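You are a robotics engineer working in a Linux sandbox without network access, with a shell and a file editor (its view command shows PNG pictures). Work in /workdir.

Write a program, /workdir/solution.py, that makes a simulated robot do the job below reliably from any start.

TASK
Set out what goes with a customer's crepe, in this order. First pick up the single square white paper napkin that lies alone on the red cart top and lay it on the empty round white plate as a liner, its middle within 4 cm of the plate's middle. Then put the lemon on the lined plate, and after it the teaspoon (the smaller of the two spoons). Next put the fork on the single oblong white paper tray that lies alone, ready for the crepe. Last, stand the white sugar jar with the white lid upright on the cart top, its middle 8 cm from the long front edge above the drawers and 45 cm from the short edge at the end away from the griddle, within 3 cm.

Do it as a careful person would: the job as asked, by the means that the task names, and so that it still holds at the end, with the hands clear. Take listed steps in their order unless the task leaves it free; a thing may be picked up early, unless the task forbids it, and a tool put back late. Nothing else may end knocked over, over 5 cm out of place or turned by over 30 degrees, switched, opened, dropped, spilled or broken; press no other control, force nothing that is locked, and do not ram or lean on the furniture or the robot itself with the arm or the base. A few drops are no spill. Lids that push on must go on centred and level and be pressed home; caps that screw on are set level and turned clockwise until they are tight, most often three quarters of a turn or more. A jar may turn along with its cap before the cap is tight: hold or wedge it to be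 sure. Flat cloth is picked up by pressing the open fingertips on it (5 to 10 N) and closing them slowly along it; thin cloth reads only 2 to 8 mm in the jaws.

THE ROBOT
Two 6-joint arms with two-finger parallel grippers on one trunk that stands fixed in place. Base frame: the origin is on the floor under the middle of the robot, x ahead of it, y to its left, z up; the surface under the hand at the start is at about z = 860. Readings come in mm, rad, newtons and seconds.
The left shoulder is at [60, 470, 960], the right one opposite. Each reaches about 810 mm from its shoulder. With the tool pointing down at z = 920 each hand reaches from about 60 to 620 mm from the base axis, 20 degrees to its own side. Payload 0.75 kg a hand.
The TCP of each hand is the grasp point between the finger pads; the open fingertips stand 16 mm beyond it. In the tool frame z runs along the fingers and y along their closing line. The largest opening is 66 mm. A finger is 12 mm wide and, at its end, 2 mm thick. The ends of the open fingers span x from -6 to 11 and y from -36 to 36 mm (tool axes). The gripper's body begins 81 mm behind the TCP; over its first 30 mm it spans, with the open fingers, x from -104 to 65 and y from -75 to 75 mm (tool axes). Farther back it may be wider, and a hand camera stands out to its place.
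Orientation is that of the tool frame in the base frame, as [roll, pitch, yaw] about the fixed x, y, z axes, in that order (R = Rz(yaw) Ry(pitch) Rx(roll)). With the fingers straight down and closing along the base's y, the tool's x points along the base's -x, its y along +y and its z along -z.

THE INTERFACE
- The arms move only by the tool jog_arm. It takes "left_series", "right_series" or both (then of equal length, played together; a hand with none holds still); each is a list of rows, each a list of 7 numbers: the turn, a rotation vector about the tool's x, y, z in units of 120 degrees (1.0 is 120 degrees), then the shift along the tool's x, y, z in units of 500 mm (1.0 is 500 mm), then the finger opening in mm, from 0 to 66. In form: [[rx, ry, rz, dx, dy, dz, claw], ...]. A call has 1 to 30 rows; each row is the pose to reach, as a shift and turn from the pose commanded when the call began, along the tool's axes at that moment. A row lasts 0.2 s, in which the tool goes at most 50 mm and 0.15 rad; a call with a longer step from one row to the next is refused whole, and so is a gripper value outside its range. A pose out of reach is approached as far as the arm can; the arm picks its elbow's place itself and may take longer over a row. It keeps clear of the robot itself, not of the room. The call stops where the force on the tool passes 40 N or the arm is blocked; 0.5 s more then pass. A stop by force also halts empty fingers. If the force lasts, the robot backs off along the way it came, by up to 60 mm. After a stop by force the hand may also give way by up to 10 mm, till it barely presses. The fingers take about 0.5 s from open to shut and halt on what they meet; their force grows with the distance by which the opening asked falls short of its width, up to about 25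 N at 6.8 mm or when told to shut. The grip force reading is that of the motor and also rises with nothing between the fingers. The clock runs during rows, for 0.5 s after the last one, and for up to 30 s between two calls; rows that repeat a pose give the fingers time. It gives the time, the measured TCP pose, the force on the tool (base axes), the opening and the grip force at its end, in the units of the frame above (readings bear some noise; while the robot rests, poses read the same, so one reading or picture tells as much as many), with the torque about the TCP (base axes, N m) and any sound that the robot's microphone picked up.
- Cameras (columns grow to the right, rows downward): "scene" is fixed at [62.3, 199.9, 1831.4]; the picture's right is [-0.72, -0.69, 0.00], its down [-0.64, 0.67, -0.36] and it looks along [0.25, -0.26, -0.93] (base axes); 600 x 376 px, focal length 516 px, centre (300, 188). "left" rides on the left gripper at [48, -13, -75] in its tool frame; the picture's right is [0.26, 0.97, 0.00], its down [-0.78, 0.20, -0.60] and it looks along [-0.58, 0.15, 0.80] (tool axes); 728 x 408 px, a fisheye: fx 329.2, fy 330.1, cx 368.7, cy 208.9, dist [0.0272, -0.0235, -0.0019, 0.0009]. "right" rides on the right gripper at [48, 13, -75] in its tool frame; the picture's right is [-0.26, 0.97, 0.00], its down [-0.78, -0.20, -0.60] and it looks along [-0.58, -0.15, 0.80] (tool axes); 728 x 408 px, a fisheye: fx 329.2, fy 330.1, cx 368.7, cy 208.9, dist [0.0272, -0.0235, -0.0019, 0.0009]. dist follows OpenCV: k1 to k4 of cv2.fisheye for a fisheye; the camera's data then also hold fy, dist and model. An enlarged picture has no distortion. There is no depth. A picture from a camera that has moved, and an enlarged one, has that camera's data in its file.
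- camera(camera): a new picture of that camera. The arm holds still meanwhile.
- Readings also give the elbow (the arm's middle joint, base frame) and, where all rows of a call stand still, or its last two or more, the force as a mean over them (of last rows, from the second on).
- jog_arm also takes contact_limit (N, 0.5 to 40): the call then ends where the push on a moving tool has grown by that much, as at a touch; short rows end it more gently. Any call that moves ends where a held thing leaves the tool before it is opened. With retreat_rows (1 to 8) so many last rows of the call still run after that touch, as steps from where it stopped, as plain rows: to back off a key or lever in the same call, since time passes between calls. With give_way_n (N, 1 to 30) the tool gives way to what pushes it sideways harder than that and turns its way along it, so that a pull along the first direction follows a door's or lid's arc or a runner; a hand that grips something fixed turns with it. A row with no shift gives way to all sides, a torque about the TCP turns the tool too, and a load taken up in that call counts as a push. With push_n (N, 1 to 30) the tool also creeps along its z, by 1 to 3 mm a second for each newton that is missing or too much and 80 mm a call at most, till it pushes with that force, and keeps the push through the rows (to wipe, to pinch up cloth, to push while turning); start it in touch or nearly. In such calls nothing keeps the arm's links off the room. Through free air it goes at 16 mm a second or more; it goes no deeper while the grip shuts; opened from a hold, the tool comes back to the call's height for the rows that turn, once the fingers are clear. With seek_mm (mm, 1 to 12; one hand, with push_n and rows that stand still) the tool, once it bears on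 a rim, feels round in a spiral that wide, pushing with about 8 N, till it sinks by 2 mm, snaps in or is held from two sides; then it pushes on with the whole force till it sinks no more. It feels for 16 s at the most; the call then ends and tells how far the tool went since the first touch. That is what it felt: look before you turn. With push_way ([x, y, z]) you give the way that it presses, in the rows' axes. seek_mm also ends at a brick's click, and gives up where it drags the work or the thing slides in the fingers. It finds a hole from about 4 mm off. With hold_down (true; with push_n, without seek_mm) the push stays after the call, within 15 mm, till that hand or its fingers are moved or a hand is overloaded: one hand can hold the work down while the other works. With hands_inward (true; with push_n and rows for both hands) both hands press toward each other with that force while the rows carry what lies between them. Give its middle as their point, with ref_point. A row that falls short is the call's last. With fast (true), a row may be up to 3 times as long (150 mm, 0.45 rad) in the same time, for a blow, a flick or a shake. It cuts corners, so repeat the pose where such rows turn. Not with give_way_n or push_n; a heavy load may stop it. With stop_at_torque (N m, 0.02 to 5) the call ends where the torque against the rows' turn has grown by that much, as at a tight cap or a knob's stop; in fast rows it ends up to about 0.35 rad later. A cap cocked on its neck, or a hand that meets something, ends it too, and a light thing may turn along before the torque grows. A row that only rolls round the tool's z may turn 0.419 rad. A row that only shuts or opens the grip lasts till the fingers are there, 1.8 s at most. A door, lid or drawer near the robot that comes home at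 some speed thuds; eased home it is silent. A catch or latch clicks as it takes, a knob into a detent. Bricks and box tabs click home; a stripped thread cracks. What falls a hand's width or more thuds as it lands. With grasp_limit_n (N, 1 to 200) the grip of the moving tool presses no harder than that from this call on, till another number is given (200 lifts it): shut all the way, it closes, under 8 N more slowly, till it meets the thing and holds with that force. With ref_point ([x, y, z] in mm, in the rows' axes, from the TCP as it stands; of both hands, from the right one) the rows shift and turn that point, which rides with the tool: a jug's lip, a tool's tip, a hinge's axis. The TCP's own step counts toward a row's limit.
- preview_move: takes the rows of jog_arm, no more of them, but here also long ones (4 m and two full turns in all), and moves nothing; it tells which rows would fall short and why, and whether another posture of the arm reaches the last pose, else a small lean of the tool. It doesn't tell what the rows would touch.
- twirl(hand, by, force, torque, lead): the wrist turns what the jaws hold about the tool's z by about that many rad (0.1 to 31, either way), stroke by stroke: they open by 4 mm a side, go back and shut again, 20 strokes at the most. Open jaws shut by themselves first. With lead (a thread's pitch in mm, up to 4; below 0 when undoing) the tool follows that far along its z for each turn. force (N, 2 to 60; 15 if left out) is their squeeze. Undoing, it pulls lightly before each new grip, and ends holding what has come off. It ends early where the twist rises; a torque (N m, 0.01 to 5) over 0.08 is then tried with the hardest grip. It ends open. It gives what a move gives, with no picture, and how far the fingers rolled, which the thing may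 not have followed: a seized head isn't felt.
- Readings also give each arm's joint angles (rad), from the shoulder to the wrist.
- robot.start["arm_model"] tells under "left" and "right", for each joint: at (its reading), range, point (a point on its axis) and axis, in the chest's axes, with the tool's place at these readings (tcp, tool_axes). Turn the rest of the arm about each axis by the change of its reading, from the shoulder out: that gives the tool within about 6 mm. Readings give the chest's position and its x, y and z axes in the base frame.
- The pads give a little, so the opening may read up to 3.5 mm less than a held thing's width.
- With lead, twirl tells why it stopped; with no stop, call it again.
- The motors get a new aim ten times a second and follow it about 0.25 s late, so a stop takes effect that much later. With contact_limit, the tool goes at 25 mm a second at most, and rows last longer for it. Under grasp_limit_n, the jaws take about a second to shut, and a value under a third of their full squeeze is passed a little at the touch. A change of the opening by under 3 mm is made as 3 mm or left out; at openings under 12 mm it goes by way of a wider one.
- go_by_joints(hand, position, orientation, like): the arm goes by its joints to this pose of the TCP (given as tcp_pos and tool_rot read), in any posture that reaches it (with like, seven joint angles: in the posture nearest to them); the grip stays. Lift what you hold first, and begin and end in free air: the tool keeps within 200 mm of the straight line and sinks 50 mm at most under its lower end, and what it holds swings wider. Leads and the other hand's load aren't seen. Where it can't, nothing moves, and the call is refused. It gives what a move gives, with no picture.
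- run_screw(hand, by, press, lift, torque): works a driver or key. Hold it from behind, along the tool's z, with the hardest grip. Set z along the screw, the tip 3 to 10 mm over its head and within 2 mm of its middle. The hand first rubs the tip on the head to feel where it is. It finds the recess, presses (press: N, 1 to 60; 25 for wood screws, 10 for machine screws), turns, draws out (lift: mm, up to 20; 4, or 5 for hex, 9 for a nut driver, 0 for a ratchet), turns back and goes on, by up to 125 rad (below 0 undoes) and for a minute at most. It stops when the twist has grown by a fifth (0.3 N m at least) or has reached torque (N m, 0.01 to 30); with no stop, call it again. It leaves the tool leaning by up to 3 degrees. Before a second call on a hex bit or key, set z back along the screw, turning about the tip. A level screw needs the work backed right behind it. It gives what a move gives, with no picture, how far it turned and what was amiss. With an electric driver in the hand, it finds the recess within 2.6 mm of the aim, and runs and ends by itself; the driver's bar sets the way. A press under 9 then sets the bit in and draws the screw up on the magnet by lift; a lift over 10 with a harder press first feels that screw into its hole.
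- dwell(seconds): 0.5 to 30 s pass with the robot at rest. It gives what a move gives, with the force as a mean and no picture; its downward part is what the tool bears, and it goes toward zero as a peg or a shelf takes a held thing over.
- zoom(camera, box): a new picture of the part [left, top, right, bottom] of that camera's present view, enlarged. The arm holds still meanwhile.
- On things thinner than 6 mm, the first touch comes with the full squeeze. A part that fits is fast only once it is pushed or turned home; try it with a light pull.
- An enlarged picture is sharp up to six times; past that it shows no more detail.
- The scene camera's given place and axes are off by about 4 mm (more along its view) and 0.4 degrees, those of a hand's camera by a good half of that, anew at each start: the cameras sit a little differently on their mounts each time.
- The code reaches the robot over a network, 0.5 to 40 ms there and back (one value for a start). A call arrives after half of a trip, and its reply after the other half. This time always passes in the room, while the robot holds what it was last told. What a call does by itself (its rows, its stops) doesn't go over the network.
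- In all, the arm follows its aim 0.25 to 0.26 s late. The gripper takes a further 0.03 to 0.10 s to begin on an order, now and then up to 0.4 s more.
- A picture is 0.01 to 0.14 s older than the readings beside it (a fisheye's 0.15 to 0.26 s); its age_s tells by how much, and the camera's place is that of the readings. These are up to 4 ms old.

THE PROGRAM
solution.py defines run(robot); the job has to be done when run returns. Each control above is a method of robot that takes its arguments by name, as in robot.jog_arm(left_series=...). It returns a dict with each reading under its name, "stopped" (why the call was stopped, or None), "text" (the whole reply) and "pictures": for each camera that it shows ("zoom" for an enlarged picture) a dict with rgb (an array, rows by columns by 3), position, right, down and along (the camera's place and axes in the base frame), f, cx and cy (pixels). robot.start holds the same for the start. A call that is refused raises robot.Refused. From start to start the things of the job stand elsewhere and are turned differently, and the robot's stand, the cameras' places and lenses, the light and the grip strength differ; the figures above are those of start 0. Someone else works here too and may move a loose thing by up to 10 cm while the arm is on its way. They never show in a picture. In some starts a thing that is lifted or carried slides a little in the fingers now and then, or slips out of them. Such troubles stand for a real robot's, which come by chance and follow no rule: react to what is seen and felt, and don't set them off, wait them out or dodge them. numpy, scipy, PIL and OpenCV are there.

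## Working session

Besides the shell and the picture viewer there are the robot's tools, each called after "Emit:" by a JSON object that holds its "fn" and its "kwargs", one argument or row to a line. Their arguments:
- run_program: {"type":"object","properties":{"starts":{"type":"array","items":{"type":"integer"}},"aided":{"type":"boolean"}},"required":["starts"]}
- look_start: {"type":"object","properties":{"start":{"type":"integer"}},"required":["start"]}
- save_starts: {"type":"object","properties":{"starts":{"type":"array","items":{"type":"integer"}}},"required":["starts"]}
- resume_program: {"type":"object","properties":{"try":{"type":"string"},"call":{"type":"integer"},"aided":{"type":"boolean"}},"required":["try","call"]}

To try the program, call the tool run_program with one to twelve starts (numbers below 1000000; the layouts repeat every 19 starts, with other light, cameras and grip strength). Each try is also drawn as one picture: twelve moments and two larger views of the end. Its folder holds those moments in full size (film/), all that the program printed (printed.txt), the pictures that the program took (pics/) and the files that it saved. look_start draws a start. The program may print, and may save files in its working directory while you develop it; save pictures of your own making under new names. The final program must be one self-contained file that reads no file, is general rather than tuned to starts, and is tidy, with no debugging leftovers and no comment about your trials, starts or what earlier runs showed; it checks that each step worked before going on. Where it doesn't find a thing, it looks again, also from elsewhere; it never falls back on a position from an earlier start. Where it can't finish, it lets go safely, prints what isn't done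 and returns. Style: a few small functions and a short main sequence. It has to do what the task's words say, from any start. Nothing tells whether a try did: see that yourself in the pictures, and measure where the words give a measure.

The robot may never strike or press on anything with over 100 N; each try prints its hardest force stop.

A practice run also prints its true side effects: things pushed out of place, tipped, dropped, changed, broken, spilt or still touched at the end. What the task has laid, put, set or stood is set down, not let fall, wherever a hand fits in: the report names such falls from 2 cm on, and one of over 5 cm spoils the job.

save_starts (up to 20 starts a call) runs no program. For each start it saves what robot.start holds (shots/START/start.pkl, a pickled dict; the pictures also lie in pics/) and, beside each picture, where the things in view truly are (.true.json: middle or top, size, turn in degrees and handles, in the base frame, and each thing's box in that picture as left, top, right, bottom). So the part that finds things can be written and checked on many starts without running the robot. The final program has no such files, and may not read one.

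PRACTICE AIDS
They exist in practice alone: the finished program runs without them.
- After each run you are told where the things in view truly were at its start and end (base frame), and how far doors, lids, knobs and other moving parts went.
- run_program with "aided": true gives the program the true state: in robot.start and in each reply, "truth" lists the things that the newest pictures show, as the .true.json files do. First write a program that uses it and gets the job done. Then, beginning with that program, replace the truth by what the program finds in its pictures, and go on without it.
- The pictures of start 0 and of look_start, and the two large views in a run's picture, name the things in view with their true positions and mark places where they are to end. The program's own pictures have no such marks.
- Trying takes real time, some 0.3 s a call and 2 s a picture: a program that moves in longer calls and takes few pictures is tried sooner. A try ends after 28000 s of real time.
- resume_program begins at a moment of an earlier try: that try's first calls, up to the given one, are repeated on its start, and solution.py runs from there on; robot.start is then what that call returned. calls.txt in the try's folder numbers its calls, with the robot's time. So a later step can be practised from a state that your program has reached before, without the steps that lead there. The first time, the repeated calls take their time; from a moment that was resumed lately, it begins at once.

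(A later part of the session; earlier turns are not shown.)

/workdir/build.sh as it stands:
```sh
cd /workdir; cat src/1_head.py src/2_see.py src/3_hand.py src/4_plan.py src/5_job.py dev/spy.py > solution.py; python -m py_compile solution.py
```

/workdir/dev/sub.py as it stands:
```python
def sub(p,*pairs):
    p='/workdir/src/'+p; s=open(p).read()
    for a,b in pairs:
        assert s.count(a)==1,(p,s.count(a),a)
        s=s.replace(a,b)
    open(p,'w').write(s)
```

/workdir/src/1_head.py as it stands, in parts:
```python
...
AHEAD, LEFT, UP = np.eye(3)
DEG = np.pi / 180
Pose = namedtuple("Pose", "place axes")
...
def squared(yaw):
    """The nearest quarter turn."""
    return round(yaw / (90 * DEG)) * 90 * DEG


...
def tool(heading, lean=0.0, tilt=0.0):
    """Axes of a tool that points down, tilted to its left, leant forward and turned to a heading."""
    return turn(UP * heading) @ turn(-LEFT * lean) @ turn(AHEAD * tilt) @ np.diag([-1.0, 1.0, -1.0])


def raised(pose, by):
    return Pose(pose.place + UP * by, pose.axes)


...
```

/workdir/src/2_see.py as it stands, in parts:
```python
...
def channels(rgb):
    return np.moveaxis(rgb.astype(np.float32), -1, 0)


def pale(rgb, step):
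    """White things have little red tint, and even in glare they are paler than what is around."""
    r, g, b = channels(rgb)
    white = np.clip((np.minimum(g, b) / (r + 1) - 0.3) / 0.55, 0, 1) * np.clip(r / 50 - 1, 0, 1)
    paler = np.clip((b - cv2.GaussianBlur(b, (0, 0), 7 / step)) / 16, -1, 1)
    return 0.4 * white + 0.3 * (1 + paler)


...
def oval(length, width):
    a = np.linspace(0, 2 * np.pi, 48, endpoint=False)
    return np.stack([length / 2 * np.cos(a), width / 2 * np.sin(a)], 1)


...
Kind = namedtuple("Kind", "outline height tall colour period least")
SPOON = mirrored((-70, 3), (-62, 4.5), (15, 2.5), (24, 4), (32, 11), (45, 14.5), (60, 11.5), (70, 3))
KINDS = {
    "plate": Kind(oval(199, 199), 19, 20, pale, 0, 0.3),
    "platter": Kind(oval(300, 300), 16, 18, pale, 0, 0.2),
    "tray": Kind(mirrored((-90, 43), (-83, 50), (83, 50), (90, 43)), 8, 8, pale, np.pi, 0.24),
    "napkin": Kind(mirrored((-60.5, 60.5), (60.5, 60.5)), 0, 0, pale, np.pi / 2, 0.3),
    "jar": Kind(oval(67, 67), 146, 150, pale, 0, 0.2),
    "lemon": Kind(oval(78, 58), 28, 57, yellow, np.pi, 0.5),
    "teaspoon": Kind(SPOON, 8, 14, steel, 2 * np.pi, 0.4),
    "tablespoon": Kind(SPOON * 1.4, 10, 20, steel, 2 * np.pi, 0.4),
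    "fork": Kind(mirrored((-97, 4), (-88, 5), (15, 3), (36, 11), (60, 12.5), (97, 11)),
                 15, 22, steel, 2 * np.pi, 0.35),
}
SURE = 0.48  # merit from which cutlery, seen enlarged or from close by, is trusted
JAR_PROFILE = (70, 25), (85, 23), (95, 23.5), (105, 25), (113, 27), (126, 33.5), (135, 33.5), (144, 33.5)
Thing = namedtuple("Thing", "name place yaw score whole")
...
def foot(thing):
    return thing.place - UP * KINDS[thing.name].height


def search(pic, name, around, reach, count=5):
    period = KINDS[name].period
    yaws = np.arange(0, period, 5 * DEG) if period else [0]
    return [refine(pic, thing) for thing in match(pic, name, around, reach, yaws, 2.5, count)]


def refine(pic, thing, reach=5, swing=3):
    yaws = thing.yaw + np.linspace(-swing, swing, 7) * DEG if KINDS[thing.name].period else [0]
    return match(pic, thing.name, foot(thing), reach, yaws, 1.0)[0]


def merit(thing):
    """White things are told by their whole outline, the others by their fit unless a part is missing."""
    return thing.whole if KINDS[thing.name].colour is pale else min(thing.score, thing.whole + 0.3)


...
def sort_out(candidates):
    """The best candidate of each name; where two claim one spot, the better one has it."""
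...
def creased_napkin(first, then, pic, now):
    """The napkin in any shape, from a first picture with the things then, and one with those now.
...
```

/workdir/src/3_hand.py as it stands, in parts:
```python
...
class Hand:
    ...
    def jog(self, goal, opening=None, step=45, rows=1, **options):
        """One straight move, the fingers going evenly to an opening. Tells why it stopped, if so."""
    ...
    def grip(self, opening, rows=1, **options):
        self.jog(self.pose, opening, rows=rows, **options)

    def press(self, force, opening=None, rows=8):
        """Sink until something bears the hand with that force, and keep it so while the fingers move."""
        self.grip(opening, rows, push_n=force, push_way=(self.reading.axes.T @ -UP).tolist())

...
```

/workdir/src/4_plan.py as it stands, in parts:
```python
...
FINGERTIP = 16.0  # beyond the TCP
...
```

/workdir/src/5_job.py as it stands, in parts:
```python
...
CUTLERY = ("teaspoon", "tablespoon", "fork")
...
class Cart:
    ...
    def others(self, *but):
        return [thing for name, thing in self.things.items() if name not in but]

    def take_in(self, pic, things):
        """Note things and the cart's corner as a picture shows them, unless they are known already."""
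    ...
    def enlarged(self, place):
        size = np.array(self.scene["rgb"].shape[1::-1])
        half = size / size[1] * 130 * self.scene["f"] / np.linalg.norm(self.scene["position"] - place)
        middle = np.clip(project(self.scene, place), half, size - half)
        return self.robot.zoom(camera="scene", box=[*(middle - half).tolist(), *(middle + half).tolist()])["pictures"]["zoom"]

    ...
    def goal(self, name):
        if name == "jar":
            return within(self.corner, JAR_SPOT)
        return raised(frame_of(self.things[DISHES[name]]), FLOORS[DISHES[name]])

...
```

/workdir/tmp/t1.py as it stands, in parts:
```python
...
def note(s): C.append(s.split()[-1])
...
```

```bash
cd /workdir && cat src/3_hand.py && cat src/4_plan.py
```

```text
# ---------------------------------------------------------------- hands

def corrected(pic, pivot, error):
    """The picture with its camera shifted by error[:3] and turned about a pivot by error[3:]."""
    spin = turn(error[3:])
    right, down, along = (spin @ camera_axes(pic)).T
    position = pivot + error[:3] + spin @ (pic["position"] - pivot)
    return dict(pic, position=position, right=right, down=down, along=along)


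def white_edges(pic, points, outward, reach):
    """Where the picture steps from white to red near outline points: which ones, pixels, normals."""
    r, g, b = channels(pic["rgb"])
    pixels = project(pic, points)
    normals = (project(pic, points + np.cross(outward, UP)) - pixels)[:, ::-1] * [1, -1]
    normals *= np.sign(((project(pic, points + outward) - pixels) * normals).sum(1))[:, None]
    normals /= np.linalg.norm(normals, axis=1)[:, None] + 1e-9
    offsets = np.arange(-reach - 3, reach + 3.1, 0.5)
    spots = pixels[:, None] + offsets[:, None] * normals[:, None]
    white, red = (map_coordinates(gaussian_filter(colour, 0.7), [spots[..., 1], spots[..., 0]], order=1)
                  for colour in (np.maximum(2 * np.minimum(g, b) - r, 0), r - np.maximum(g, b)))
    likely = (white[:, :-12] > 80) & (red[:, :-12] < 45) & (red[:, 12:] > 20)
    drop = (white[:, 4:-8] - white[:, 8:-4]) * likely
    used = drop.max(1) > 30
    return used, spots[np.arange(len(spots)), 6 + drop.argmax(1)][used], normals[used]


def pose_error(pic, pivot, marks, guess, spread):
    """The shift and turn of a hand's camera that lay known white outlines onto its picture."""
    points, outward = map(np.concatenate, zip(*map(outline_of, marks)))

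    def misfit(error, used, pixels, normals, soft):
        gaps = ((project(corrected(pic, pivot, error), points[used]) - pixels) * normals).sum(1)
        robust = np.sign(gaps) * soft * np.sqrt(np.log1p((gaps / soft) ** 2))
        return np.concatenate([robust / 3, (error - guess) / spread])

    error = guess
    for reach in (40, 30, 20, 10, 6, 4, 3):
        edges = white_edges(corrected(pic, pivot, error), points, outward, reach)
        error = least_squares(misfit, error, x_scale=spread, args=(*edges, max(1, reach / 4))).x
    return error


class Hand:
    """One arm. Its pose is the reading, put right by what its camera has shown."""

    def __init__(self, robot, side):
        self.robot, self.side, self.reply = robot, side, robot.start
        self.sign = 1 if side == "left" else -1
        self.shoulder = np.array([60.0, 470.0 * self.sign, 960.0])
        self.parked = Pose(np.array([40.0, 230.0 * self.sign, 1120.0]), tool(-1.5 * self.sign))
        self.opening, self.shut_width = 66.0, 0.0
        self.error, self.spread = np.zeros(6), np.repeat([10.0, 0.06], 3)

    @property
    def reading(self):
        axes = Rotation.from_euler("xyz", self.reply[self.side + "_tool_rot"]).as_matrix()
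        return Pose(np.array(self.reply[self.side + "_tcp_pos"]), axes)

    @property
    def pose(self):
        return Pose(self.reading.place + self.error[:3] * [1, 1, 0], turn(self.error[3:]) @ self.reading.axes)

    @property
    def width(self):
        return self.reply[self.side + "_gripper_width"]

    def get_ready(self):
        """Go out of the fixed camera's way, and learn what the empty fingers read when shut."""
        self.go(self.parked, slack=40)
        self.grip(0)
        self.shut_width = self.width
        note('SHUT', self.width)
        self.grip(66)

    def look(self, marks):
        """A picture from the hand's camera; white things of known place put its pose right."""
        pic = self.robot.camera(camera=self.side)["pictures"][self.side]
        self.error = pose_error(pic, self.reading.place, marks, self.error, self.spread)
        self.spread = np.repeat([4.0, 0.025], 3)
        return corrected(pic, self.reading.place, self.error)

    def jog(self, goal, opening=None, step=45, rows=1, **options):
        """One straight move, the fingers going evenly to an opening. Tells why it stopped, if so."""
        shift = self.reading.axes.T @ (goal.place - self.pose.place)
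        swing = turn_vector(self.pose.axes.T @ goal.axes)
        pace = max(np.linalg.norm(shift) / step, np.linalg.norm(swing) / (0.003 * step))
        count = min(29, max(rows, int(np.ceil(pace))))
        before, self.opening = self.opening, self.opening if opening is None else opening
        series = [[*(swing * part / (120 * DEG)), *(shift * part / 500), before + (self.opening - before) * part]
                  for part in [*np.linspace(0, 1, count + 1)[1:], 1]]
        self.reply = self.robot.jog_arm(**{self.side + "_series": np.array(series).tolist()}, **options)
        return self.reply["stopped"]

    def go(self, goal, opening=None, step=45, slack=25):
        """Move through free air, and make up for the soft joints until the tool is near the goal."""
        for _ in range(4):
            if stopped := self.jog(goal, opening, step):
                raise Trouble(f"the {self.side} hand was stopped: {stopped}")
            if np.linalg.norm(goal.place - self.pose.place) <= slack:
                return
        if np.linalg.norm(goal.place - self.pose.place) > slack + 12:
            raise Trouble(f"the {self.side} hand does not get to its place")

    def grip(self, opening, rows=1, **options):
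        self.jog(self.pose, opening, rows=rows, **options)

    def press(self, force, opening=None, rows=8):
        """Sink until something bears the hand with that force, and keep it so while the fingers move."""
        self.grip(opening, rows, push_n=force, push_way=(self.reading.axes.T @ -UP).tolist())

    def strain(self, pose):
        """How near the arm's joints are to their limits at a pose: 0 at ease, 1 nearly there."""
        x, y, z = pose.axes.T
        wrist = pose.place - 200 * z - self.shoulder
        reach = np.linalg.norm(wrist)
        dip = np.arccos(min(reach / 606, 1)) - np.arcsin(wrist[2] / reach)
        forearm = turn(UP * np.arctan2(wrist[1], wrist[0])) @ turn(LEFT * dip)
        (along, _, _), (_, _, _), _ = bent = forearm.T @ np.stack([z, y, -x], 1)
        bend = np.arccos(np.clip(along, -1, 1)) / DEG
        roll = abs(np.arctan2(bent[1, 0], -bent[2, 0])) / DEG
        twist = abs(np.arctan2(bent[0, 1], bent[0, 2])) / DEG
        return max(0, (reach - 565) / 30, (230 - reach) / 45, (35 - bend) / 20, (bend - 105) / 17,
                   (roll - 120) / 40, (twist - 120) / 45)


# ---------------------------------------------------------------- planning

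# hand, opening to grasp with, opening that lets go, widths that tell a hold, lift, mm a row when carrying
Handling = namedtuple("Handling", "side opening release widths lift step")
HANDLING = {
    "napkin": Handling("left", 28, 32, (0.6, 12), 85, 25),
    "lemon": Handling("left", 66, 66, (45, 63), 42, 20),
    "teaspoon": Handling("left", 28, 22, (1, 14), 55, 20),
    "fork": Handling("left", 28, 22, (1, 14), 55, 20),
    "jar": Handling("right", 66, 66, (36, 60), 18, 14),
}
FINGERTIP = 16.0  # beyond the TCP
Box = namedtuple("Box", "middles halves")


def boxes(*spans):
    spans = np.array(spans, float).reshape(-1, 3, 2)
    return Box(spans.mean(2), np.ptp(spans, axis=2) / 2)


def finger_boxes(opening):
    return boxes(*[(-wide, wide, sign * opening / 2, sign * (opening / 2 + thick), near, far) for sign in (-1, 1)
                   for wide, thick, near, far in ((8, 5, 16, 4), (13, 12, 4, -12), (19, 20, -12, -32), (28, 26, -32, -81))])


BODY = boxes((-30, 30, -75, 75, -111, -81), (40, 65, -30, 30, -97, -70),
             (-110, -30, -30, 30, -145, -98), (-35, 35, -35, 35, -200, -111))


def frame_of(thing):
    return Pose(foot(thing), turn(UP * thing.yaw))


def surface_points(things):
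    """Points on the sides of things, for the hand to keep clear of."""
    rings = [np.zeros((1, 3))]
    for thing in things:
        tall, ring = KINDS[thing.name].tall, outline_of(thing)[0] - thing.place
        for height in np.arange(tall, 0, -10):
            girth = np.sqrt(1.05 - (2 * height / tall - 1) ** 2) if thing.name == "lemon" else 1
            rings.append(foot(thing) + UP * height + girth * ring)
    return np.concatenate(rings)


def gap(box, pose, points):
    """Least distance from boxes that ride with a pose to points; below 0 where they overlap."""
    near = (points[np.linalg.norm(points - pose.place, axis=1) < 220] - pose.place) @ pose.axes
    return (abs(near[:, None] - box.middles) - box.halves).max(2).min(initial=99)


def crowding(pose, opening, points):
    """A cost that grows as the gripper nears the things around it or the cart top."""
    lowest = (pose.place[2] + BODY.middles @ pose.axes[2] - BODY.halves @ abs(pose.axes[2])).min()
    shortfalls = 16 - gap(BODY, pose, points), 9 - gap(finger_boxes(opening), pose, points), TOP + 12 - lowest
    return sum(max(0, shortfall / 7) ** 2 for shortfall in shortfalls)


def grips(name, yaw):
    """The ways to hold a thing, each as a cost and the tool's pose in the thing's own frame."""
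    if name == "napkin":  # its crease is to run across the lemon, so that no finger shoves it along
        return [(0, Pose(UP * FINGERTIP, tool(-90 * DEG - squared(yaw))))]
    if name == "jar":
        return [((off / 60) ** 2, Pose(UP * 92, tool((105 + off) * DEG, 80 * DEG))) for off in range(-180, 180, 10)]
    ways = []
    for heading, lean, tilt in product((0, 180), range(-20, 51, 5), range(-30, 31, 5)):
        axes, cost = tool(heading * DEG, lean * DEG, tilt * DEG), (lean / 45) ** 2 + (tilt / 22) ** 2
        if name == "lemon":
            ways.append((cost, backed(Pose(UP * (28 + abs(tilt) / 8), axes), 2)))
            continue
        for along in (2, -10, -22, -34):
            tips = AHEAD * along + UP * HANDLING[name].opening / 2 * abs(np.sin(tilt * DEG))
            ways.append((cost + (along / 40) ** 2, backed(Pose(tips, axes), FINGERTIP)))
    return ways


def cheapest(options, extra):
    """The option whose own cost and extra cost add up to the least."""
    best, least = None, np.inf
    for cost, option in sorted(options, key=lambda pair: pair[0]):
        if cost < least and (total := cost + extra(option, least - cost)) < least:
            best, least = option, total
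    note('   plan cost %.2f' % least)
    return best


def approach(hand, grasp):
    """Poses on the way to a grasp: one high over everything, and one to look from."""
    hover = backed(grasp, 100)
    inward = (hand.shoulder - hover.place) * [1, 1, 0]
    place = hover.place * [1, 1, 0] + UP * (TOP + 200) + inward * max(0, 1 - 420 / np.linalg.norm(inward))
    x, y, z = -grasp.axes[:, 0]
    return Pose(place, tool(np.arctan2(y, x), np.arcsin(z) / 2)), hover


def plan_grip(hand, thing, others):
    points, opening = surface_points(others), HANDLING[thing.name].opening

    def extra(grip, limit):
        grasp = within(frame_of(thing), grip)
        if (cost := 2 * hand.strain(grasp) ** 2) > limit:
            return cost
        high, hover = approach(hand, grasp)
        way = [hover, between(high, hover, 0.5), high, between(hand.parked, high, 0.5)]
        return (cost + max(map(hand.strain, way)) ** 2
                + max(crowding(pose, opening, points) for pose in [grasp, backed(grasp, 25), backed(grasp, 55), *way[:2]]))

    return cheapest(grips(thing.name, thing.yaw), extra)


def spots(name, dish, yaw):
    """Where a thing that is now turned by yaw may go on its dish, each as a cost and a frame."""
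    if name == "napkin":
        return [(0, Pose(dish.place, turn(UP * squared(yaw))))]
    if name == "fork":
        return [(0, Pose(dish.place, dish.axes @ turn(UP * half))) for half in (0, np.pi)]
    offsets = {"lemon": [(0, -27), (0, 27)], "teaspoon": product((-14, 0, 14), (-41, 41))}.get(name, [(0, 0)])
    found = []
    for (along, aside), swing in product(offsets, np.arange(-170, 180, 10) * DEG):
        axes = turn(UP * (yaw + swing))
        offset = axes @ [along, aside, 0]
        cost = (swing / (0.5 if name == "jar" else 4)) ** 2 + (along / 20) ** 2
        if name == "lemon":  # on the far side, so that the teaspoon need not pass over it
            cost += (27 - offset[1]) / 4
        found.append((cost, Pose(dish.place + offset, axes)))
    return found


def plan_carry(hand, thing, grip, dish, others):
    """The frames that a held thing goes through: lifted, over its dish, and set down."""
    kind, handling, points = KINDS[thing.name], HANDLING[thing.name], surface_points(others)
    length, width = abs(kind.outline).max(0)
    body = boxes((-length, length, -width, width, 0, kind.tall))
    start = frame_of(thing)

    def extra(way, limit):
        frames = [between(way[0], way[1], part) for part in np.linspace(0, 1, 9)] + [way[2]]
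        poses = [within(frame, grip) for frame in frames]
        if (cost := max(map(hand.strain, poses + [backed(poses[-1], 90)])) ** 2) > limit:
            return cost
        return (cost + max(crowding(pose, handling.release, points) for pose in poses[1:])
                + max(0, 1.5 - min(gap(body, frame, points) for frame in frames[1:]) / 7) ** 2)

    return cheapest([(cost + more / 20, (raised(start, handling.lift + more),
                                        raised(spot, start.place[2] - spot.place[2] + handling.lift + more), spot))
                     for (cost, spot), more in product(spots(thing.name, dish, thing.yaw), (0, 40))], extra)
```

```bash
cd /workdir && cat src/5_job.py && cat dev/spy.py && cat dev/sub.py && cat dev/st.sh dev/calls.sh dev/pics.py
```

```text
# ---------------------------------------------------------------- the job

STEPS = ("napkin", "lemon", "teaspoon", "fork", "jar")
TRIES = 5
CUTLERY = ("teaspoon", "tablespoon", "fork")
DISHES = {"napkin": "plate", "lemon": "plate", "teaspoon": "plate", "fork": "tray"}
FLOORS = {"plate": 6.0, "tray": 2.0}  # their height over the cart top
JAR_SPOT = Pose(np.array([80.0, 450.0, 0.0]), np.eye(3))  # from the cart's corner
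WORK_AREA = np.array([450.0, 80.0, TOP]), 450  # middle and radius of what the hands can get at
LOOKOUTS = {"left": ((300, 250), (470, 200), (380, 30)), "right": ((400, -100), (280, -420))}


class Cart:
    """The robot at the cart, and what it knows of the things there."""

    def __init__(self, robot):
        self.robot = robot
        self.hands = {side: Hand(robot, side) for side in ("left", "right")}
        self.scene, self.guesses, self.things, self.corner = None, [], {}, None
        self.unlined = None  # a picture with the plate still empty, and the things in it
        self.doubted = []  # things that a hand's camera did not find at their place

    def marks(self, but=None):
        return [thing for thing in self.others(but, "jar") if KINDS[thing.name].colour is pale and thing.whole]

    def others(self, *but):
        return [thing for name, thing in self.things.items() if name not in but]

    def take_in(self, pic, things):
        """Note things and the cart's corner as a picture shows them, unless they are known already."""
        self.corner = self.corner or cart_corner(pic, np.array([230.0, -300.0, TOP]))
        for thing in things:
            if thing.name in DISHES:
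                dishes = [dish for dish in self.others() if dish.name in FLOORS and depth_in(dish, thing.place) > 0]
                height = max([FLOORS[dish.name] for dish in dishes], default=0) + KINDS[thing.name].height
                thing = thing._replace(place=thing.place * [1, 1, 0] + UP * (TOP + height))
            self.things.setdefault(thing.name, lemon_from_its_shape(pic, thing) if thing.name == "lemon" else thing)

    def survey(self):
        """Find all things anew with the fixed camera."""
        self.scene = self.robot.camera(camera="scene")["pictures"]["scene"]
        self.guesses = [thing for name in KINDS for thing in search(self.scene, name, *WORK_AREA)]
        self.things = {}
        self.take_in(self.scene, sort_out(self.guesses))
        note('SURVEY', *[f"{t.name[:5]} {t.place[0]:.0f},{t.place[1]:.0f},{t.yaw / DEG:.0f} {merit(t):.2f};" for t in self.things.values()], self.corner and self.corner.place)

    def enlarged(self, place):
        size = np.array(self.scene["rgb"].shape[1::-1])
        half = size / size[1] * 130 * self.scene["f"] / np.linalg.norm(self.scene["position"] - place)
        middle = np.clip(project(self.scene, place), half, size - half)
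        return self.robot.zoom(camera="scene", box=[*(middle - half).tolist(), *(middle + half).tolist()])["pictures"]["zoom"]

    def tell_apart(self, name):
        """Make sure of a piece of cutlery in enlarged pictures: on its dish, then wherever it may lie."""
        self.things.pop(name, None)
        guesses = sorted((guess for guess in self.guesses if guess.name == name), key=merit, reverse=True)
        for place in [self.goal(name).place, *map(foot, guesses)]:
            pic = self.enlarged(place)
            rivals = [thing for rival in CUTLERY for thing in search(pic, rival, place, 70, 2)]
            note('   rivals', place, *[f"{t.name[:3]} {t.score:.2f} {t.whole:.2f};" for t in rivals[::2]])
            self.take_in(pic, [thing for thing in sort_out(rivals) if thing.name == name and merit(thing) > SURE])
            if name in self.things:
                return

    def look_around(self, name):
        """Search for what a step needs with the hands' cameras, from above."""
        for side, hand in self.hands.items():
            for x, y in LOOKOUTS[side]:
                if not self.lacks(name):
                    break
                heading = np.arctan2(y - hand.shoulder[1], x - hand.shoulder[0])
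                hand.go(Pose(np.array([x, y, TOP + 230]), tool(heading, 20 * DEG)))
                pic = hand.look(self.marks())
                found = sort_out([thing for kind in KINDS for thing in search(pic, kind, *WORK_AREA)])
                note('AROUND', *[f"{t.name[:5]} {t.place[0]:.0f},{t.place[1]:.0f},{t.yaw / DEG:.0f} {merit(t):.2f};" for t in found])
                self.take_in(pic, [thing for thing in found if thing.name not in CUTLERY or merit(thing) > SURE])
            hand.go(hand.parked, slack=40)

    def lacks(self, name):
        """What a step needs and is not found."""
        known = {*self.things, "cart's corner"} if self.corner else set(self.things)
        return {name, DISHES.get(name, "cart's corner")} - known

    def find(self, name):
        """Find a step's thing and its goal, if need be from elsewhere."""
        if name in CUTLERY and DISHES[name] in self.things:
            self.tell_apart(name)
        if self.lacks(name) == {"napkin"} and self.unlined:
            self.take_in(self.scene, creased_napkin(*self.unlined, self.scene, self.things))
        if self.lacks(name):
            self.look_around(name)
        if self.lacks(name):
            raise Trouble("not found: " + ", ".join(self.lacks(name)))
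        self.unlined = self.unlined or (self.scene, self.things)
        note('FOUND', self.things[name], 'off %.0f' % apart(self.things[name].place, self.goal(name).place))

    def doubt(self, name):
        """Give up a try as a thing seems to have moved, unless that has proved wrong at this very place."""
        thing = self.things[name]
        if not any(old.name == name and apart(old.place, thing.place) < 4 for old in self.doubted):
            self.doubted.append(thing)
            raise Trouble(f"the {name} is not where it was")

    def goal(self, name):
        if name == "jar":
            return within(self.corner, JAR_SPOT)
        return raised(frame_of(self.things[DISHES[name]]), FLOORS[DISHES[name]])

    def done(self, name):
        thing = self.things[name]
        if name in ("napkin", "jar"):
            return apart(thing.place, self.goal(name).place) < (30 if name == "napkin" else 20)
        return depth_in(self.things[DISHES[name]], 0.25 * thing.place + 0.75 * outline_of(thing)[0]).min() > 0


def look_closer(cart, hand, thing):
    """The thing as the hand's camera finds it; it has to be about where it was."""
    pic = hand.look(cart.marks())
    if thing.name == "jar":
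        seen = jar_from_the_side(pic, thing)
    elif thing.name == "lemon":
        seen = lemon_from_its_shape(pic, thing)._replace(score=0 if has_left(pic, thing) else 1)
    elif thing.whole:
        seen = refine(pic, match(pic, thing.name, foot(thing), 25, thing.yaw + np.arange(-24, 25, 4) * DEG, 1.5)[0])
    else:
        seen = thing
    note('   closer', seen.name, seen.place, seen.place - thing.place, '%.0f %.2f %.2f' % ((seen.yaw - thing.yaw) / DEG, seen.score, seen.whole), 'err', hand.error[:3], hand.error[3:] / DEG)
    sight = (thing.place - pic["position"]) / np.linalg.norm(thing.place - pic["position"])
    if seen.score < 0.35 or np.linalg.norm(np.cross(seen.place - thing.place, sight)) > 17:
        cart.doubt(thing.name)
        return thing
    if thing.name in CUTLERY:  # a slanted view tells little about its place along its length
        along = toward(seen.yaw)
        seen = seen._replace(place=seen.place - 0.7 * along * (along @ (seen.place - thing.place)))
    return seen


def take_round(cart, hand, thing, grip):
    """Bring the open fingers round the lemon or the jar, looking on the way, and shut them."""
    for distance in (62, 42):
        hand.go(backed(within(frame_of(thing), grip), distance), step=12, slack=3)
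        thing = look_closer(cart, hand, thing)
    hand.go(within(frame_of(thing), grip), step=10, slack=6)
    hand.grip(0, 5)
    return thing


def take_flat(cart, hand, thing, grip):
    """Set the fingertips down on the napkin or beside a handle, and shut them there."""
    grasp = within(frame_of(thing), grip)
    hand.go(raised(backed(grasp, 20), 20), HANDLING[thing.name].opening, step=20, slack=5)
    hand.go(raised(grasp, 10), step=10, slack=5)
    if thing.name == "napkin":
        hand.press(7)
        if has_left(hand.look(cart.marks("napkin")), thing):
            cart.doubt("napkin")
        hand.press(7, 0, rows=12)
    else:
        look_closer(cart, hand, thing)
        for opening in (14, 0):  # the tips of a tilted hand rise as they close
            hand.press(5)
            hand.grip(opening)
    return thing


def holds(hand, name):
    least, most = HANDLING[name].widths
    return hand.opening == 0 and least <= hand.width - hand.shut_width <= most


def pick_up(cart, hand, name):
    """Take hold of a thing. Gives the thing as last seen and the tool's pose in its frame."""
    thing = cart.things[name]
    grip = plan_grip(hand, thing, cart.others(name))
    high, hover = approach(hand, within(frame_of(thing), grip))
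    hand.go(high, 66)
    hand.look(cart.marks())
    note('   high err', hand.error[:3], hand.error[3:] / DEG)
    hand.go(hover, step=30, slack=8)
    take = take_round if name in ("lemon", "jar") else take_flat
    thing = take(cart, hand, look_closer(cart, hand, thing), grip)
    note('   grasp off', hand.pose.place - within(frame_of(thing), grip).place)
    if not holds(hand, name):
        raise Trouble(f"the fingers do not hold the {name}")
    return thing, grip


def let_go(hand, name):
    """Lower what the hand holds until it is borne, and open the fingers."""
    if name == "napkin":  # pressed open, so that it spreads out again
        hand.press(7)
        hand.press(7, HANDLING[name].release, rows=12)
    else:
        hand.press(4, rows=14)
        hand.jog(raised(hand.pose, 6))
        hand.grip(HANDLING[name].release, 1 if name in CUTLERY else 6)


def put_down(cart, hand, thing, grip):
    """Carry a thing low over the top to its goal; if that fails, take it back to where it was."""
    name, handling = thing.name, HANDLING[thing.name]
    frames = plan_carry(hand, thing, grip, cart.goal(name), cart.others(name, "tray"))
    lifted, over, spot, origin = (within(frame, grip) for frame in (*frames, frame_of(thing)))
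    try:
        hand.go(lifted, step=12, slack=7)
        hand.go(over, step=handling.step, slack=7)
        hand.look(cart.marks(name))
        note('   over err', hand.error[:3], hand.error[3:] / DEG)
        hand.go(raised(spot, 12), step=10, slack=5)
        if name in DISHES and has_left(hand.look(cart.marks(name)), cart.things[DISHES[name]]):
            cart.doubt(DISHES[name])
    except Trouble:
        for pose in (raised(hand.pose, lifted.place[2] - hand.pose.place[2]), lifted, raised(origin, 12)):
            if holds(hand, name):
                hand.jog(pose, step=handling.step)
        raise
    finally:
        if holds(hand, name):
            let_go(hand, name)
    note('   put off', hand.pose.place - spot.place)


def withdraw(hand, opening):
    """Open the fingers, take the hand away from what it is at, and park it."""
    if hand.opening < opening:
        hand.grip(opening, 4)
    hand.jog(raised(backed(hand.pose, 20), 0 if hand.side == "right" else 15), step=10)
    hand.jog(backed(hand.pose, 60), step=20)
    hand.jog(approach(hand, backed(hand.pose, -100))[0], step=35)
    hand.go(hand.parked, 66, slack=40)


def do_step(cart, name):
    """Bring a thing to its goal, and try again until the fixed camera shows it there."""
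    hand = cart.hands[HANDLING[name].side]
    cart.find(name)
    for _ in range(TRIES):
        note('STEP', name)
        try:
            put_down(cart, hand, *pick_up(cart, hand, name))
        except Trouble as trouble:
            print(trouble); note('TROUBLE', trouble)
        finally:
            withdraw(hand, HANDLING[name].release)
        cart.survey()
        cart.find(name)
        if cart.done(name):
            return
    raise Trouble(f"the {name} does not get to its place")


def run(robot):
    cart, open_steps = Cart(robot), list(STEPS)
    try:
        for hand in cart.hands.values():
            hand.get_ready()
        cart.survey()
        for name in STEPS:
            do_step(cart, name)
            open_steps.remove(name)
        cart.enlarged(cart.goal("lemon").place)  # debug
    except (Trouble, robot.Refused) as trouble:
        print(f"{trouble}; not done: {', '.join(open_steps)}")

# ---- development only: log every call ----
import pickle as _pk, traceback as _tb, time as _tm
_LOG=[]; _OUT=open('trace.txt','w')
np.set_printoptions(precision=1,suppress=True,linewidth=200)
def note(*a): print(*a,file=_OUT,flush=True)
class _Spy:
    def __init__(s,robot): s._r=robot; s.start=robot.start; s.Refused=robot.Refused; s.n=0
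    def __getattr__(s,name):
        def call(**kw):
            r=getattr(s._r,name)(**kw); s.n+=1; _LOG.append((name,kw,r))
            extra=[l[:230] for l in r['text'].split('\n') if not l.startswith(('time','left_','right_','chest','taken')) and 'allow a turn' not in l and 'f, cx' not in l]
            k=kw.get('hand') or ('left' if 'left_series' in kw else 'right' if 'right_series' in kw else None)
            opts={a:b for a,b in kw.items() if 'series' not in a and a not in('hand','like','orientation')}
            if k and k+'_tcp_pos' in r: note(s.n,'%.1f'%r['time'],k[0],name[:3],np.array(r[k+'_tcp_pos']),'F',np.array(r[k+'_force']),'w',r[k+'_gripper_width'],r[k+'_gripper_force'],'q',np.degrees(r[k+'_joint angles'])[[3,4,5,6]].round().astype(int),opts or '',extra or '')
            else: note(s.n,name,opts,extra or '')
            return r
        return call
_run=run
def run(robot):
    try: _run(_Spy(robot))
    finally: _pk.dump((robot.start,_LOG),open('log.pkl','wb'))
def sub(p,*pairs):
    p='/workdir/src/'+p; s=open(p).read()
    for a,b in pairs:
        assert s.count(a)==1,(p,s.count(a),a)
        s=s.replace(a,b)
    open(p,'w').write(s)
#!/bin/sh
# st.sh RUN STEP [nlines]: trace of the tries of one step
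sh /workdir/dev/tr.sh /workdir/runs/$1/trace.txt 400 | awk -v s="STEP $2" '/^STEP/{on=($0==s)} on' | grep -v -E "^SURVEY|rivals|plan cost|^FOUND" | sed -e "s/{'push_n': \([0-9]*\)[^}]*}/p\1/" -e 's/ q \[[^]]*\]//' -e 's/(left hand)//' -e 's/; the commanded.*//' | cut -c1-140 | head -${3:-200}
#!/bin/sh
# calls.sh RUN STEP pattern : call numbers of pictures in a step
awk -v s="STEP $2" '/^STEP/{on=($0==s)} on' /workdir/runs/$1/trace.txt | grep -E "^[0-9]+ (camera|zoom).*$3" | cut -d' ' -f1
"""pics.py RUN cols width calls... : montage of pictures of those calls"""
import sys,pickle,numpy as np
from PIL import Image,ImageDraw
ims=[]; cols=int(sys.argv[1]); w=int(sys.argv[2]); L=None
for a in sys.argv[3:]:
    if not a.isdigit(): L=pickle.load(open(f'/workdir/runs/{a}/log.pkl','rb'))[1]; run=a; continue
    n,k,r=L[int(a)-1]; (c,p),=r['pictures'].items(); i=Image.fromarray(p['rgb'])
    if c in('left','right'): i=i.rotate(180)
    i=i.resize((w,round(i.height*w/i.width)),Image.LANCZOS); ImageDraw.Draw(i).text((3,3),f'{run} {a}',fill=(0,255,0)); ims.append(i)
h=max(i.height for i in ims); M=Image.new('RGB',(w*cols,h*((len(ims)+cols-1)//cols)))
for k,i in enumerate(ims): M.paste(i,((k%cols)*w,(k//cols)*h))
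M.save('/workdir/tmp/a.png')
```

```bash
cd /workdir && cat > tmp/e1.py <<'EOF'
import sys; sys.path.insert(0,'/workdir/dev')
from sub import sub
sub('4_plan.py',
('''# hand, opening to grasp with, opening that lets go, widths that tell a hold, lift, mm a row when carrying
Handling = namedtuple("Handling", "side opening release widths lift step")
HANDLING = {
    "napkin": Handling("left", 28, 32, (0.6, 12), 85, 25),
    "lemon": Handling("left", 66, 66, (45, 63), 42, 20),
    "teaspoon": Handling("left", 28, 22, (1, 14), 55, 20),
    "fork": Handling("left", 28, 22, (1, 14), 55, 20),
    "jar": Handling("right", 66, 66, (36, 60), 18, 14),
}''','''# hand, opening to grasp with, opening that lets go, widths that tell a hold, lift,
# mm a row when carrying, force and rows for setting down
Handling = namedtuple("Handling", "side opening release widths lift step force rows")
HANDLING = {
    "napkin": Handling("left", 30, 34, (0.6, 12), 85, 25, 7, 8),
    "lemon": Handling("left", 66, 66, (45, 63), 42, 20, 2, 6),  # barely pressed, or it squeezes the napkin out
    "teaspoon": Handling("left", 28, 22, (1, 14), 55, 20, 3, 10),
    "fork": Handling("left", 28, 22, (1, 14), 55, 20, 3, 10),
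    "jar": Handling("right", 66, 66, (36, 60), 18, 14, 4, 14),
}'''),
('''    if name == "napkin":  # its crease is to run across the lemon, so that no finger shoves it along
        return [(0, Pose(UP * FINGERTIP, tool(-90 * DEG - squared(yaw))))]''',
'''    if name == "napkin":  # its crease is to run along the way to the plate, so that no side folds under
        return [(0, Pose(UP * FINGERTIP, tool(-squared(yaw))))]'''))
sub('5_job.py',
('''    if name == "napkin":  # pressed open, so that it spreads out again
        hand.press(7)
        hand.press(7, HANDLING[name].release, rows=12)
    else:
        hand.press(4, rows=14)
        hand.jog(raised(hand.pose, 6))
        hand.grip(HANDLING[name].release, 1 if name in CUTLERY else 6)
''','''    handling = HANDLING[name]
    hand.press(handling.force, rows=handling.rows)
    if name == "napkin":  # pressed open, so that it spreads out again
        hand.press(handling.force, handling.release, rows=12)
    else:
        hand.jog(raised(hand.pose, 6))
        hand.grip(handling.release, 1 if name in CUTLERY else 6)
'''))
EOF
python tmp/e1.py; cat tmp/p17.py; cat tmp/p1.py; sh dev/st.sh 013_start18 lemon; cat dev/tr.sh
```

```text
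import glob
note=lambda *a:0
exec(open('tmp/p1.py').read())
cases=[(s,p,truth(s)['sugar jar']['centre']) for s,p in pics[:6]]
for run in sorted(glob.glob('runs/01[123]_*')):
    L=pickle.load(open(f'{run}/log.pkl','rb'))[1]
    R=[r for n,k,r in L if n=='camera' and k['camera']=='scene']
    for r in (R[0],R[-1]): cases.append((run[5:],r['pictures']['scene'],[t['centre'] for t in r['truth'] if t['name']=='sugar jar'][0]))
cases+=[(s,p,truth(s)['sugar jar']['centre']) for s,p in pics[6:] if s not in (0,34)]
def mk(lo,w):
    def neutral(rgb,step=None):
        r,g,b=channels(rgb); return np.clip((np.minimum(g,b)/(r+1)-lo)/w,0,1)*np.clip(r/50-1,0,1)
    return neutral
for name,f in (('pale',pale),('n.3',mk(.3,.55)),('n.5',mk(.5,.35)),('n.6',mk(.6,.25))):
    KINDS['jar']=KINDS['jar']._replace(colour=f); G=[];B=[]
    for s,p,c in cases:
        F=search(p,'jar',np.array((450,80,TOP)),450,8); G.append(max([t.whole for t in F if apart(t.place,c)<19]+[-1])); B.append(max(t.whole for t in F if apart(t.place,c)>=19))
    G=np.array(G);B=np.array(B);o=np.argsort(G-B)[:6]
    print(name,'good',np.percentile(G,[5,25,50]),'bad',np.percentile(B,[50,90,100]),[(cases[i][0],round(G[i].item(),2),round(B[i].item(),2)) for i in o])
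import sys,pickle,json,time; sys.path.insert(0,'/workdir/dev')
from tools import truth
exec(open('src/1_head.py').read()+open('src/2_see.py').read())
np.set_printoptions(precision=2,suppress=True,linewidth=200)
N={'plate':'side plate','tray':'paper tray','napkin':'paper napkin','jar':'sugar jar','lemon':'lemon','teaspoon':'teaspoon','fork':'fork'}
pics=[(s,[r for n,k,r in pickle.load(open(f'runs/007_start{s}/log.pkl','rb'))[1] if n=='camera'][0]['pictures']['scene']) for s in (1,4,5,7,11,17)]
pics+=[(s,pickle.load(open(f'shots/{s}/start.pkl','rb'))['pictures']['scene']) for s in list(range(20,40))+[0,2,3,8,9,10,12,13,14,15,16,18,19]]
def evaluate(names,score=lambda pic,t:t.score):
  for n in names:
    good=[];bad=[]
    for s,pic in pics:
        T=truth(s); c=T[N[n]]['centre']
        F=search(pic,n,np.array((450,80,TOP)),380); a=[t for t in F if apart(t.place,c)<19]; b=[t for t in F if apart(t.place,c)>=19]
        good.append(max([score(pic,t) for t in a]+[-1])); bad.append(max(score(pic,t) for t in b))
    good=np.array(good); bad=np.array(bad); m=good-bad; o=np.argsort(m)[:7]
    print(n,'good',np.percentile(good,[10,25,50]),'bad',np.percentile(bad,[50,90,100]),'worst',[(pics[i][0],round(good[i].item(),2),round(bad[i].item(),2)) for i in o])
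STEP lemon
31 63.8 l [377.8 194.1 1060.9] F [-13.3 10.8 -9.8] w 65.9 0.0 
 high err [-0.4 -5.8 -0.4] [1.3 -0.9 1.5]
33 65.4 l [452.9 138.6 991.1] F [-19.9 15.6 -8.2] w 65.9 0.0 
 bare lemon 0.000
 closer lemon [448.9 129.8 888.] [-0.3 -2.6 0.] -2 1.00 0.97 err [0.4 -5.2 -0.7] [1.4 -0.8 1.7]
35 67.0 l [450.5 135.8 948.1] F [9.9 -6.6 5.1] w 65.9 0.0 
36 67.9 l [449.2 134.4 947.8] F [8.6 -7. 1.5] w 65.9 0.1 
37 68.8 l [447.3 136.1 948.] F [-7.6 6.2 -5.9] w 65.9 0.1 
38 69.7 l [447.9 135.6 948.7] F [-4.9 5.4 -6.2] w 65.9 0.1 
 bare lemon 0.000
 closer lemon [448.1 129. 888.] [-0.8 -0.8 0.] -0 1.00 0.97 err [0.7 -5.8 -0.9] [1.4 -0.7 1.5]
40 70.9 l [448.8 132.2 933.2] F [16.7 -12.5 2.1] w 65.9 0.0 
41 71.8 l [447.1 133.1 931.3] F [11.9 -10.5 -1.4] w 65.9 0.0 
 bare lemon 0.000
 closer lemon [447.8 128.3 888.] [-0.3 -0.7 0.] -0 1.00 0.97 err [0.7 -6.3 -1.] [1.3 -0.8 1.5]
43 73.6 l [446.3 134.6 906.6] F [3.3 -3.3 5.8] w 65.9 0.1 
44 74.7 l [446.2 135.4 889.8] F [-4.6 3.5 3.6] w 65.9 0.0 
45 76.8 l [446.6 135.6 889.5] F [-3.8 1.5 5.2] w 51.1 31.5 
 grasp off [-0.5 1. -0.5]
46 78.3 l [446.3 136.4 913.9] F [-6.1 6.4 -7.7] w 51.1 32.1 
47 79.5 l [446.6 135.6 923.6] F [0.8 0.8 -10.1] w 51.1 32.1 
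48 80.4 l [447.7 134.2 934.7] F [12.3 -9.6 -3.3] w 51.1 32.1 
49 83.5 l [479.8 337.1 934.9] F [18.6 -6. -1.1] w 51.1 31.8 
 over err [-2.6 -4.4 -0.8] [1.6 0. 1.4]
51 84.8 l [481.3 338.4 918.2] F [9.7 -1.9 2.4] w 51.1 31.5 
52 85.9 l [480.8 337.5 912.2] F [-8.5 3.5 -0.8] w 51.1 31.9 
 bare plate 0.000
54 89.5 l [483.9 336.2 895.] F [4.4 -1.6 7.2] w 51.1 31.8 p4 
55 90.4 l [481. 337.3 895.] F [-7.6 2.6 -0.4] w 51.1 31.4 
56 93.6 l [481. 337.1 895.2] F [-5.5 1.3 -1.2] w 65.9 0.0 
 put off [0.1 -0.1 -0.8]
57 95.1 l [478.5 337.5 915.] F [0.2 1.2 -9.5] w 65.9 0.0 
58 96.4 l [478.4 337.4 974.6] F [-0.6 0.9 -8.9] w 65.9 0.1 
59 97.7 l [461.8 342.3 1060.6] F [-0.2 0.2 -9.4] w 65.9 0.0 
60 100.6 l [37.5 236.3 1117.5] F [2.5 8.6 -11.] w 65.9 0.1 
#!/bin/sh
# compact trace
sed -e 's/  */ /g' -e 's/\[ /[/g' -e 's/ \]/]/g' -e 's/stopped in row \([0-9]*\) (\(left\|right\) hand): the force on the tool changed.*/TOUCH r\1/' -e "s/{'contact_limit': \([0-9]*\)}/c\1/" -e "s/{'push_n': \([0-9]*\)}/p\1/" -e 's/ jog / /' -e '/ camera {/d' -e '/ zoom {/d' "$1" | cut -c1-${2:-230}
```

```bash
cd /workdir && sed -e "s/^for name,f in .*/n6=mk(.6,.25)\nfor name,f in (('n.6',n6),('mix.5',lambda c,s:0.5*pale(c,s)+0.5*n6(c,s)),('mix.7',lambda c,s:0.3*pale(c,s)+0.7*n6(c,s)),('n.68',mk(.68,.2))):/" tmp/p17.py > tmp/p18.py && time python tmp/p18.py
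```

```text
n.6 good [0.51 0.66 0.8 ] bad [0.11 0.24 0.46] [(30, 0.03, 0.18), (26, 0.48, 0.42), (22, 0.35, 0.07), (14, 0.66, 0.38), ('011_start4', 0.52, 0.23), (31, 0.55, 0.21)]
mix.5 good [0.44 0.65 0.76] bad [0.09 0.22 0.42] [(26, 0.4, 0.4), (22, 0.35, 0.24), ('012_start2', 0.31, 0.17), (30, 0.28, 0.11), (38, 0.54, 0.26), (3, 0.48, 0.16)]
mix.7 good [0.46 0.64 0.78] bad [0.11 0.25 0.43] [(26, 0.43, 0.43), (30, 0.18, 0.16), (22, 0.32, 0.17), ('012_start2', 0.42, 0.19), (38, 0.55, 0.25), (14, 0.63, 0.28)]
n.68 good [0.32 0.6  0.77] bad [0.13 0.27 0.42] [(30, 0.14, 0.14), (31, 0.28, 0.16), ('013_start11', 0.25, 0.12), (19, 0.39, 0.14), ('013_start11', 0.32, 0.05), (11, 0.31, 0.05)]
real	0m31.146s
user	0m31.028s
sys	0m0.438s
```

```bash
cd /workdir && cat > tmp/e2.py <<'EOF'
import sys; sys.path.insert(0,'/workdir/dev')
from sub import sub
sub('2_see.py',
('''def pale(rgb, step):
    """White things have little red tint, and even in glare they are paler than what is around."""
    r, g, b = channels(rgb)
    white = np.clip((np.minimum(g, b) / (r + 1) - 0.3) / 0.55, 0, 1) * np.clip(r / 50 - 1, 0, 1)
    paler = np.clip((b - cv2.GaussianBlur(b, (0, 0), 7 / step)) / 16, -1, 1)
    return 0.4 * white + 0.3 * (1 + paler)
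''','''def untinted(rgb, least):
    r, g, b = channels(rgb)
    return np.clip((np.minimum(g, b) / (r + 1) - least) / (0.85 - least), 0, 1) * np.clip(r / 50 - 1, 0, 1)


def pale(rgb, step):
    """White things have little red tint, and even in glare they are paler than what is around."""
    b = channels(rgb)[2]
    paler = np.clip((b - cv2.GaussianBlur(b, (0, 0), 7 / step)) / 16, -1, 1)
    return 0.4 * untinted(rgb, 0.3) + 0.3 * (1 + paler)


def lid_white(rgb, step):
    """The jar's lid may be no brighter than the glare behind it, but has no tint at all."""
    return (pale(rgb, step) + untinted(rgb, 0.6)) / 2
'''),
('"jar": Kind(oval(67, 67), 146, 150, pale, 0, 0.2)','"jar": Kind(oval(67, 67), 146, 150, lid_white, 0, 0.22)'),
('"teaspoon": Kind(SPOON, 8, 14, steel, 2 * np.pi, 0.4)','"teaspoon": Kind(SPOON, 8, 14, steel, 2 * np.pi, 0.33)'),
('15, 22, steel, 2 * np.pi, 0.35)','15, 22, steel, 2 * np.pi, 0.4)'),
('SURE = 0.48  # merit from which cutlery, seen enlarged or from close by, is trusted\n',''),
('return thing.whole if KINDS[thing.name].colour is pale else','return thing.whole if KINDS[thing.name].colour in (pale, lid_white) else'))
sub('5_job.py',
('''        return [thing for thing in self.others(but, "jar") if''','''        return [thing for thing in self.others(but) if'''),
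('''        self.things.pop(name, None)
        guesses = sorted((guess for guess in self.guesses if guess.name == name), key=merit, reverse=True)
        for place in [self.goal(name).place, *map(foot, guesses)]:
            pic = self.enlarged(place)
            rivals = [thing for rival in CUTLERY for thing in search(pic, rival, place, 70, 2)]
            note('   rivals', place, *[f"{t.name[:3]} {t.score:.2f} {t.whole:.2f};" for t in rivals[::2]])
            self.take_in(pic, [thing for thing in sort_out(rivals) if thing.name == name and merit(thing) > SURE])
            if name in self.things:
                return
''','''        self.things.pop(name, None)
        place, reach = self.goal(name).place, 0.7 * KINDS[DISHES[name]].outline[:, 1].max()
        pic = self.enlarged(place)
        note('   rivals dish', *[f"{t.name[:3]} {t.score:.2f} {t.whole:.2f};" for t in search(pic, name, place, reach, 2)])
        self.take_in(pic, sort_out(search(pic, name, place, reach, 2)))
        for guess in sorted(self.guesses, key=merit, reverse=True):
            if guess.name == name and name not in self.things:
                pic = self.enlarged(foot(guess))
                rivals = [thing for rival in CUTLERY for thing in search(pic, rival, foot(guess), 70, 2)]
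                note('   rivals', foot(guess), *[f"{t.name[:3]} {t.score:.2f} {t.whole:.2f};" for t in rivals[::2]])
                self.take_in(pic, [thing for thing in sort_out(rivals) if thing.name == name and self.trusts(thing)])

    def trusts(self, thing):
        """Other steel things can look like cutlery: it has to show clearly, or be new at its place."""
        if thing.name not in CUTLERY or merit(thing) > 0.6:
            return True
        return bool(self.first) and merit(thing) > 0.42 and refine(self.first[0], thing).score < 0.4 * thing.score
'''),
('''self.take_in(pic, [thing for thing in found if thing.name not in CUTLERY or merit(thing) > SURE])''',
 '''self.take_in(pic, [thing for thing in found if thing.name not in CUTLERY or merit(thing) > 0.6])'''),
('self.unlined = None  #','self.first = None  #'),
('''and self.unlined:
            self.take_in(self.scene, creased_napkin(*self.unlined,''','''and self.first:
            self.take_in(self.scene, creased_napkin(*self.first,'''),
('self.unlined = self.unlined or','self.first = self.first or'),
('''        if thing.name not in CUTLERY or merit(thing) > 0.6:
            return True
        return bool(self.first) and merit(thing) > 0.42 and refine(self.first[0], thing).score < 0.4 * thing.score
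''','''        return merit(thing) > (CLEAR if refine(self.first[0], thing).score > 0.4 * thing.score else 0.42)
'''),
('thing.name not in CUTLERY or merit(thing) > 0.6])','thing.name not in CUTLERY or merit(thing) > CLEAR])'),
('''DISHES = {''','''CLEAR = 0.6  # merit from which cutlery, seen enlarged or from close by, is beyond doubt
DISHES = {'''))
EOF
python tmp/e2.py && sh build.sh && echo ok
```

```text
ok
```

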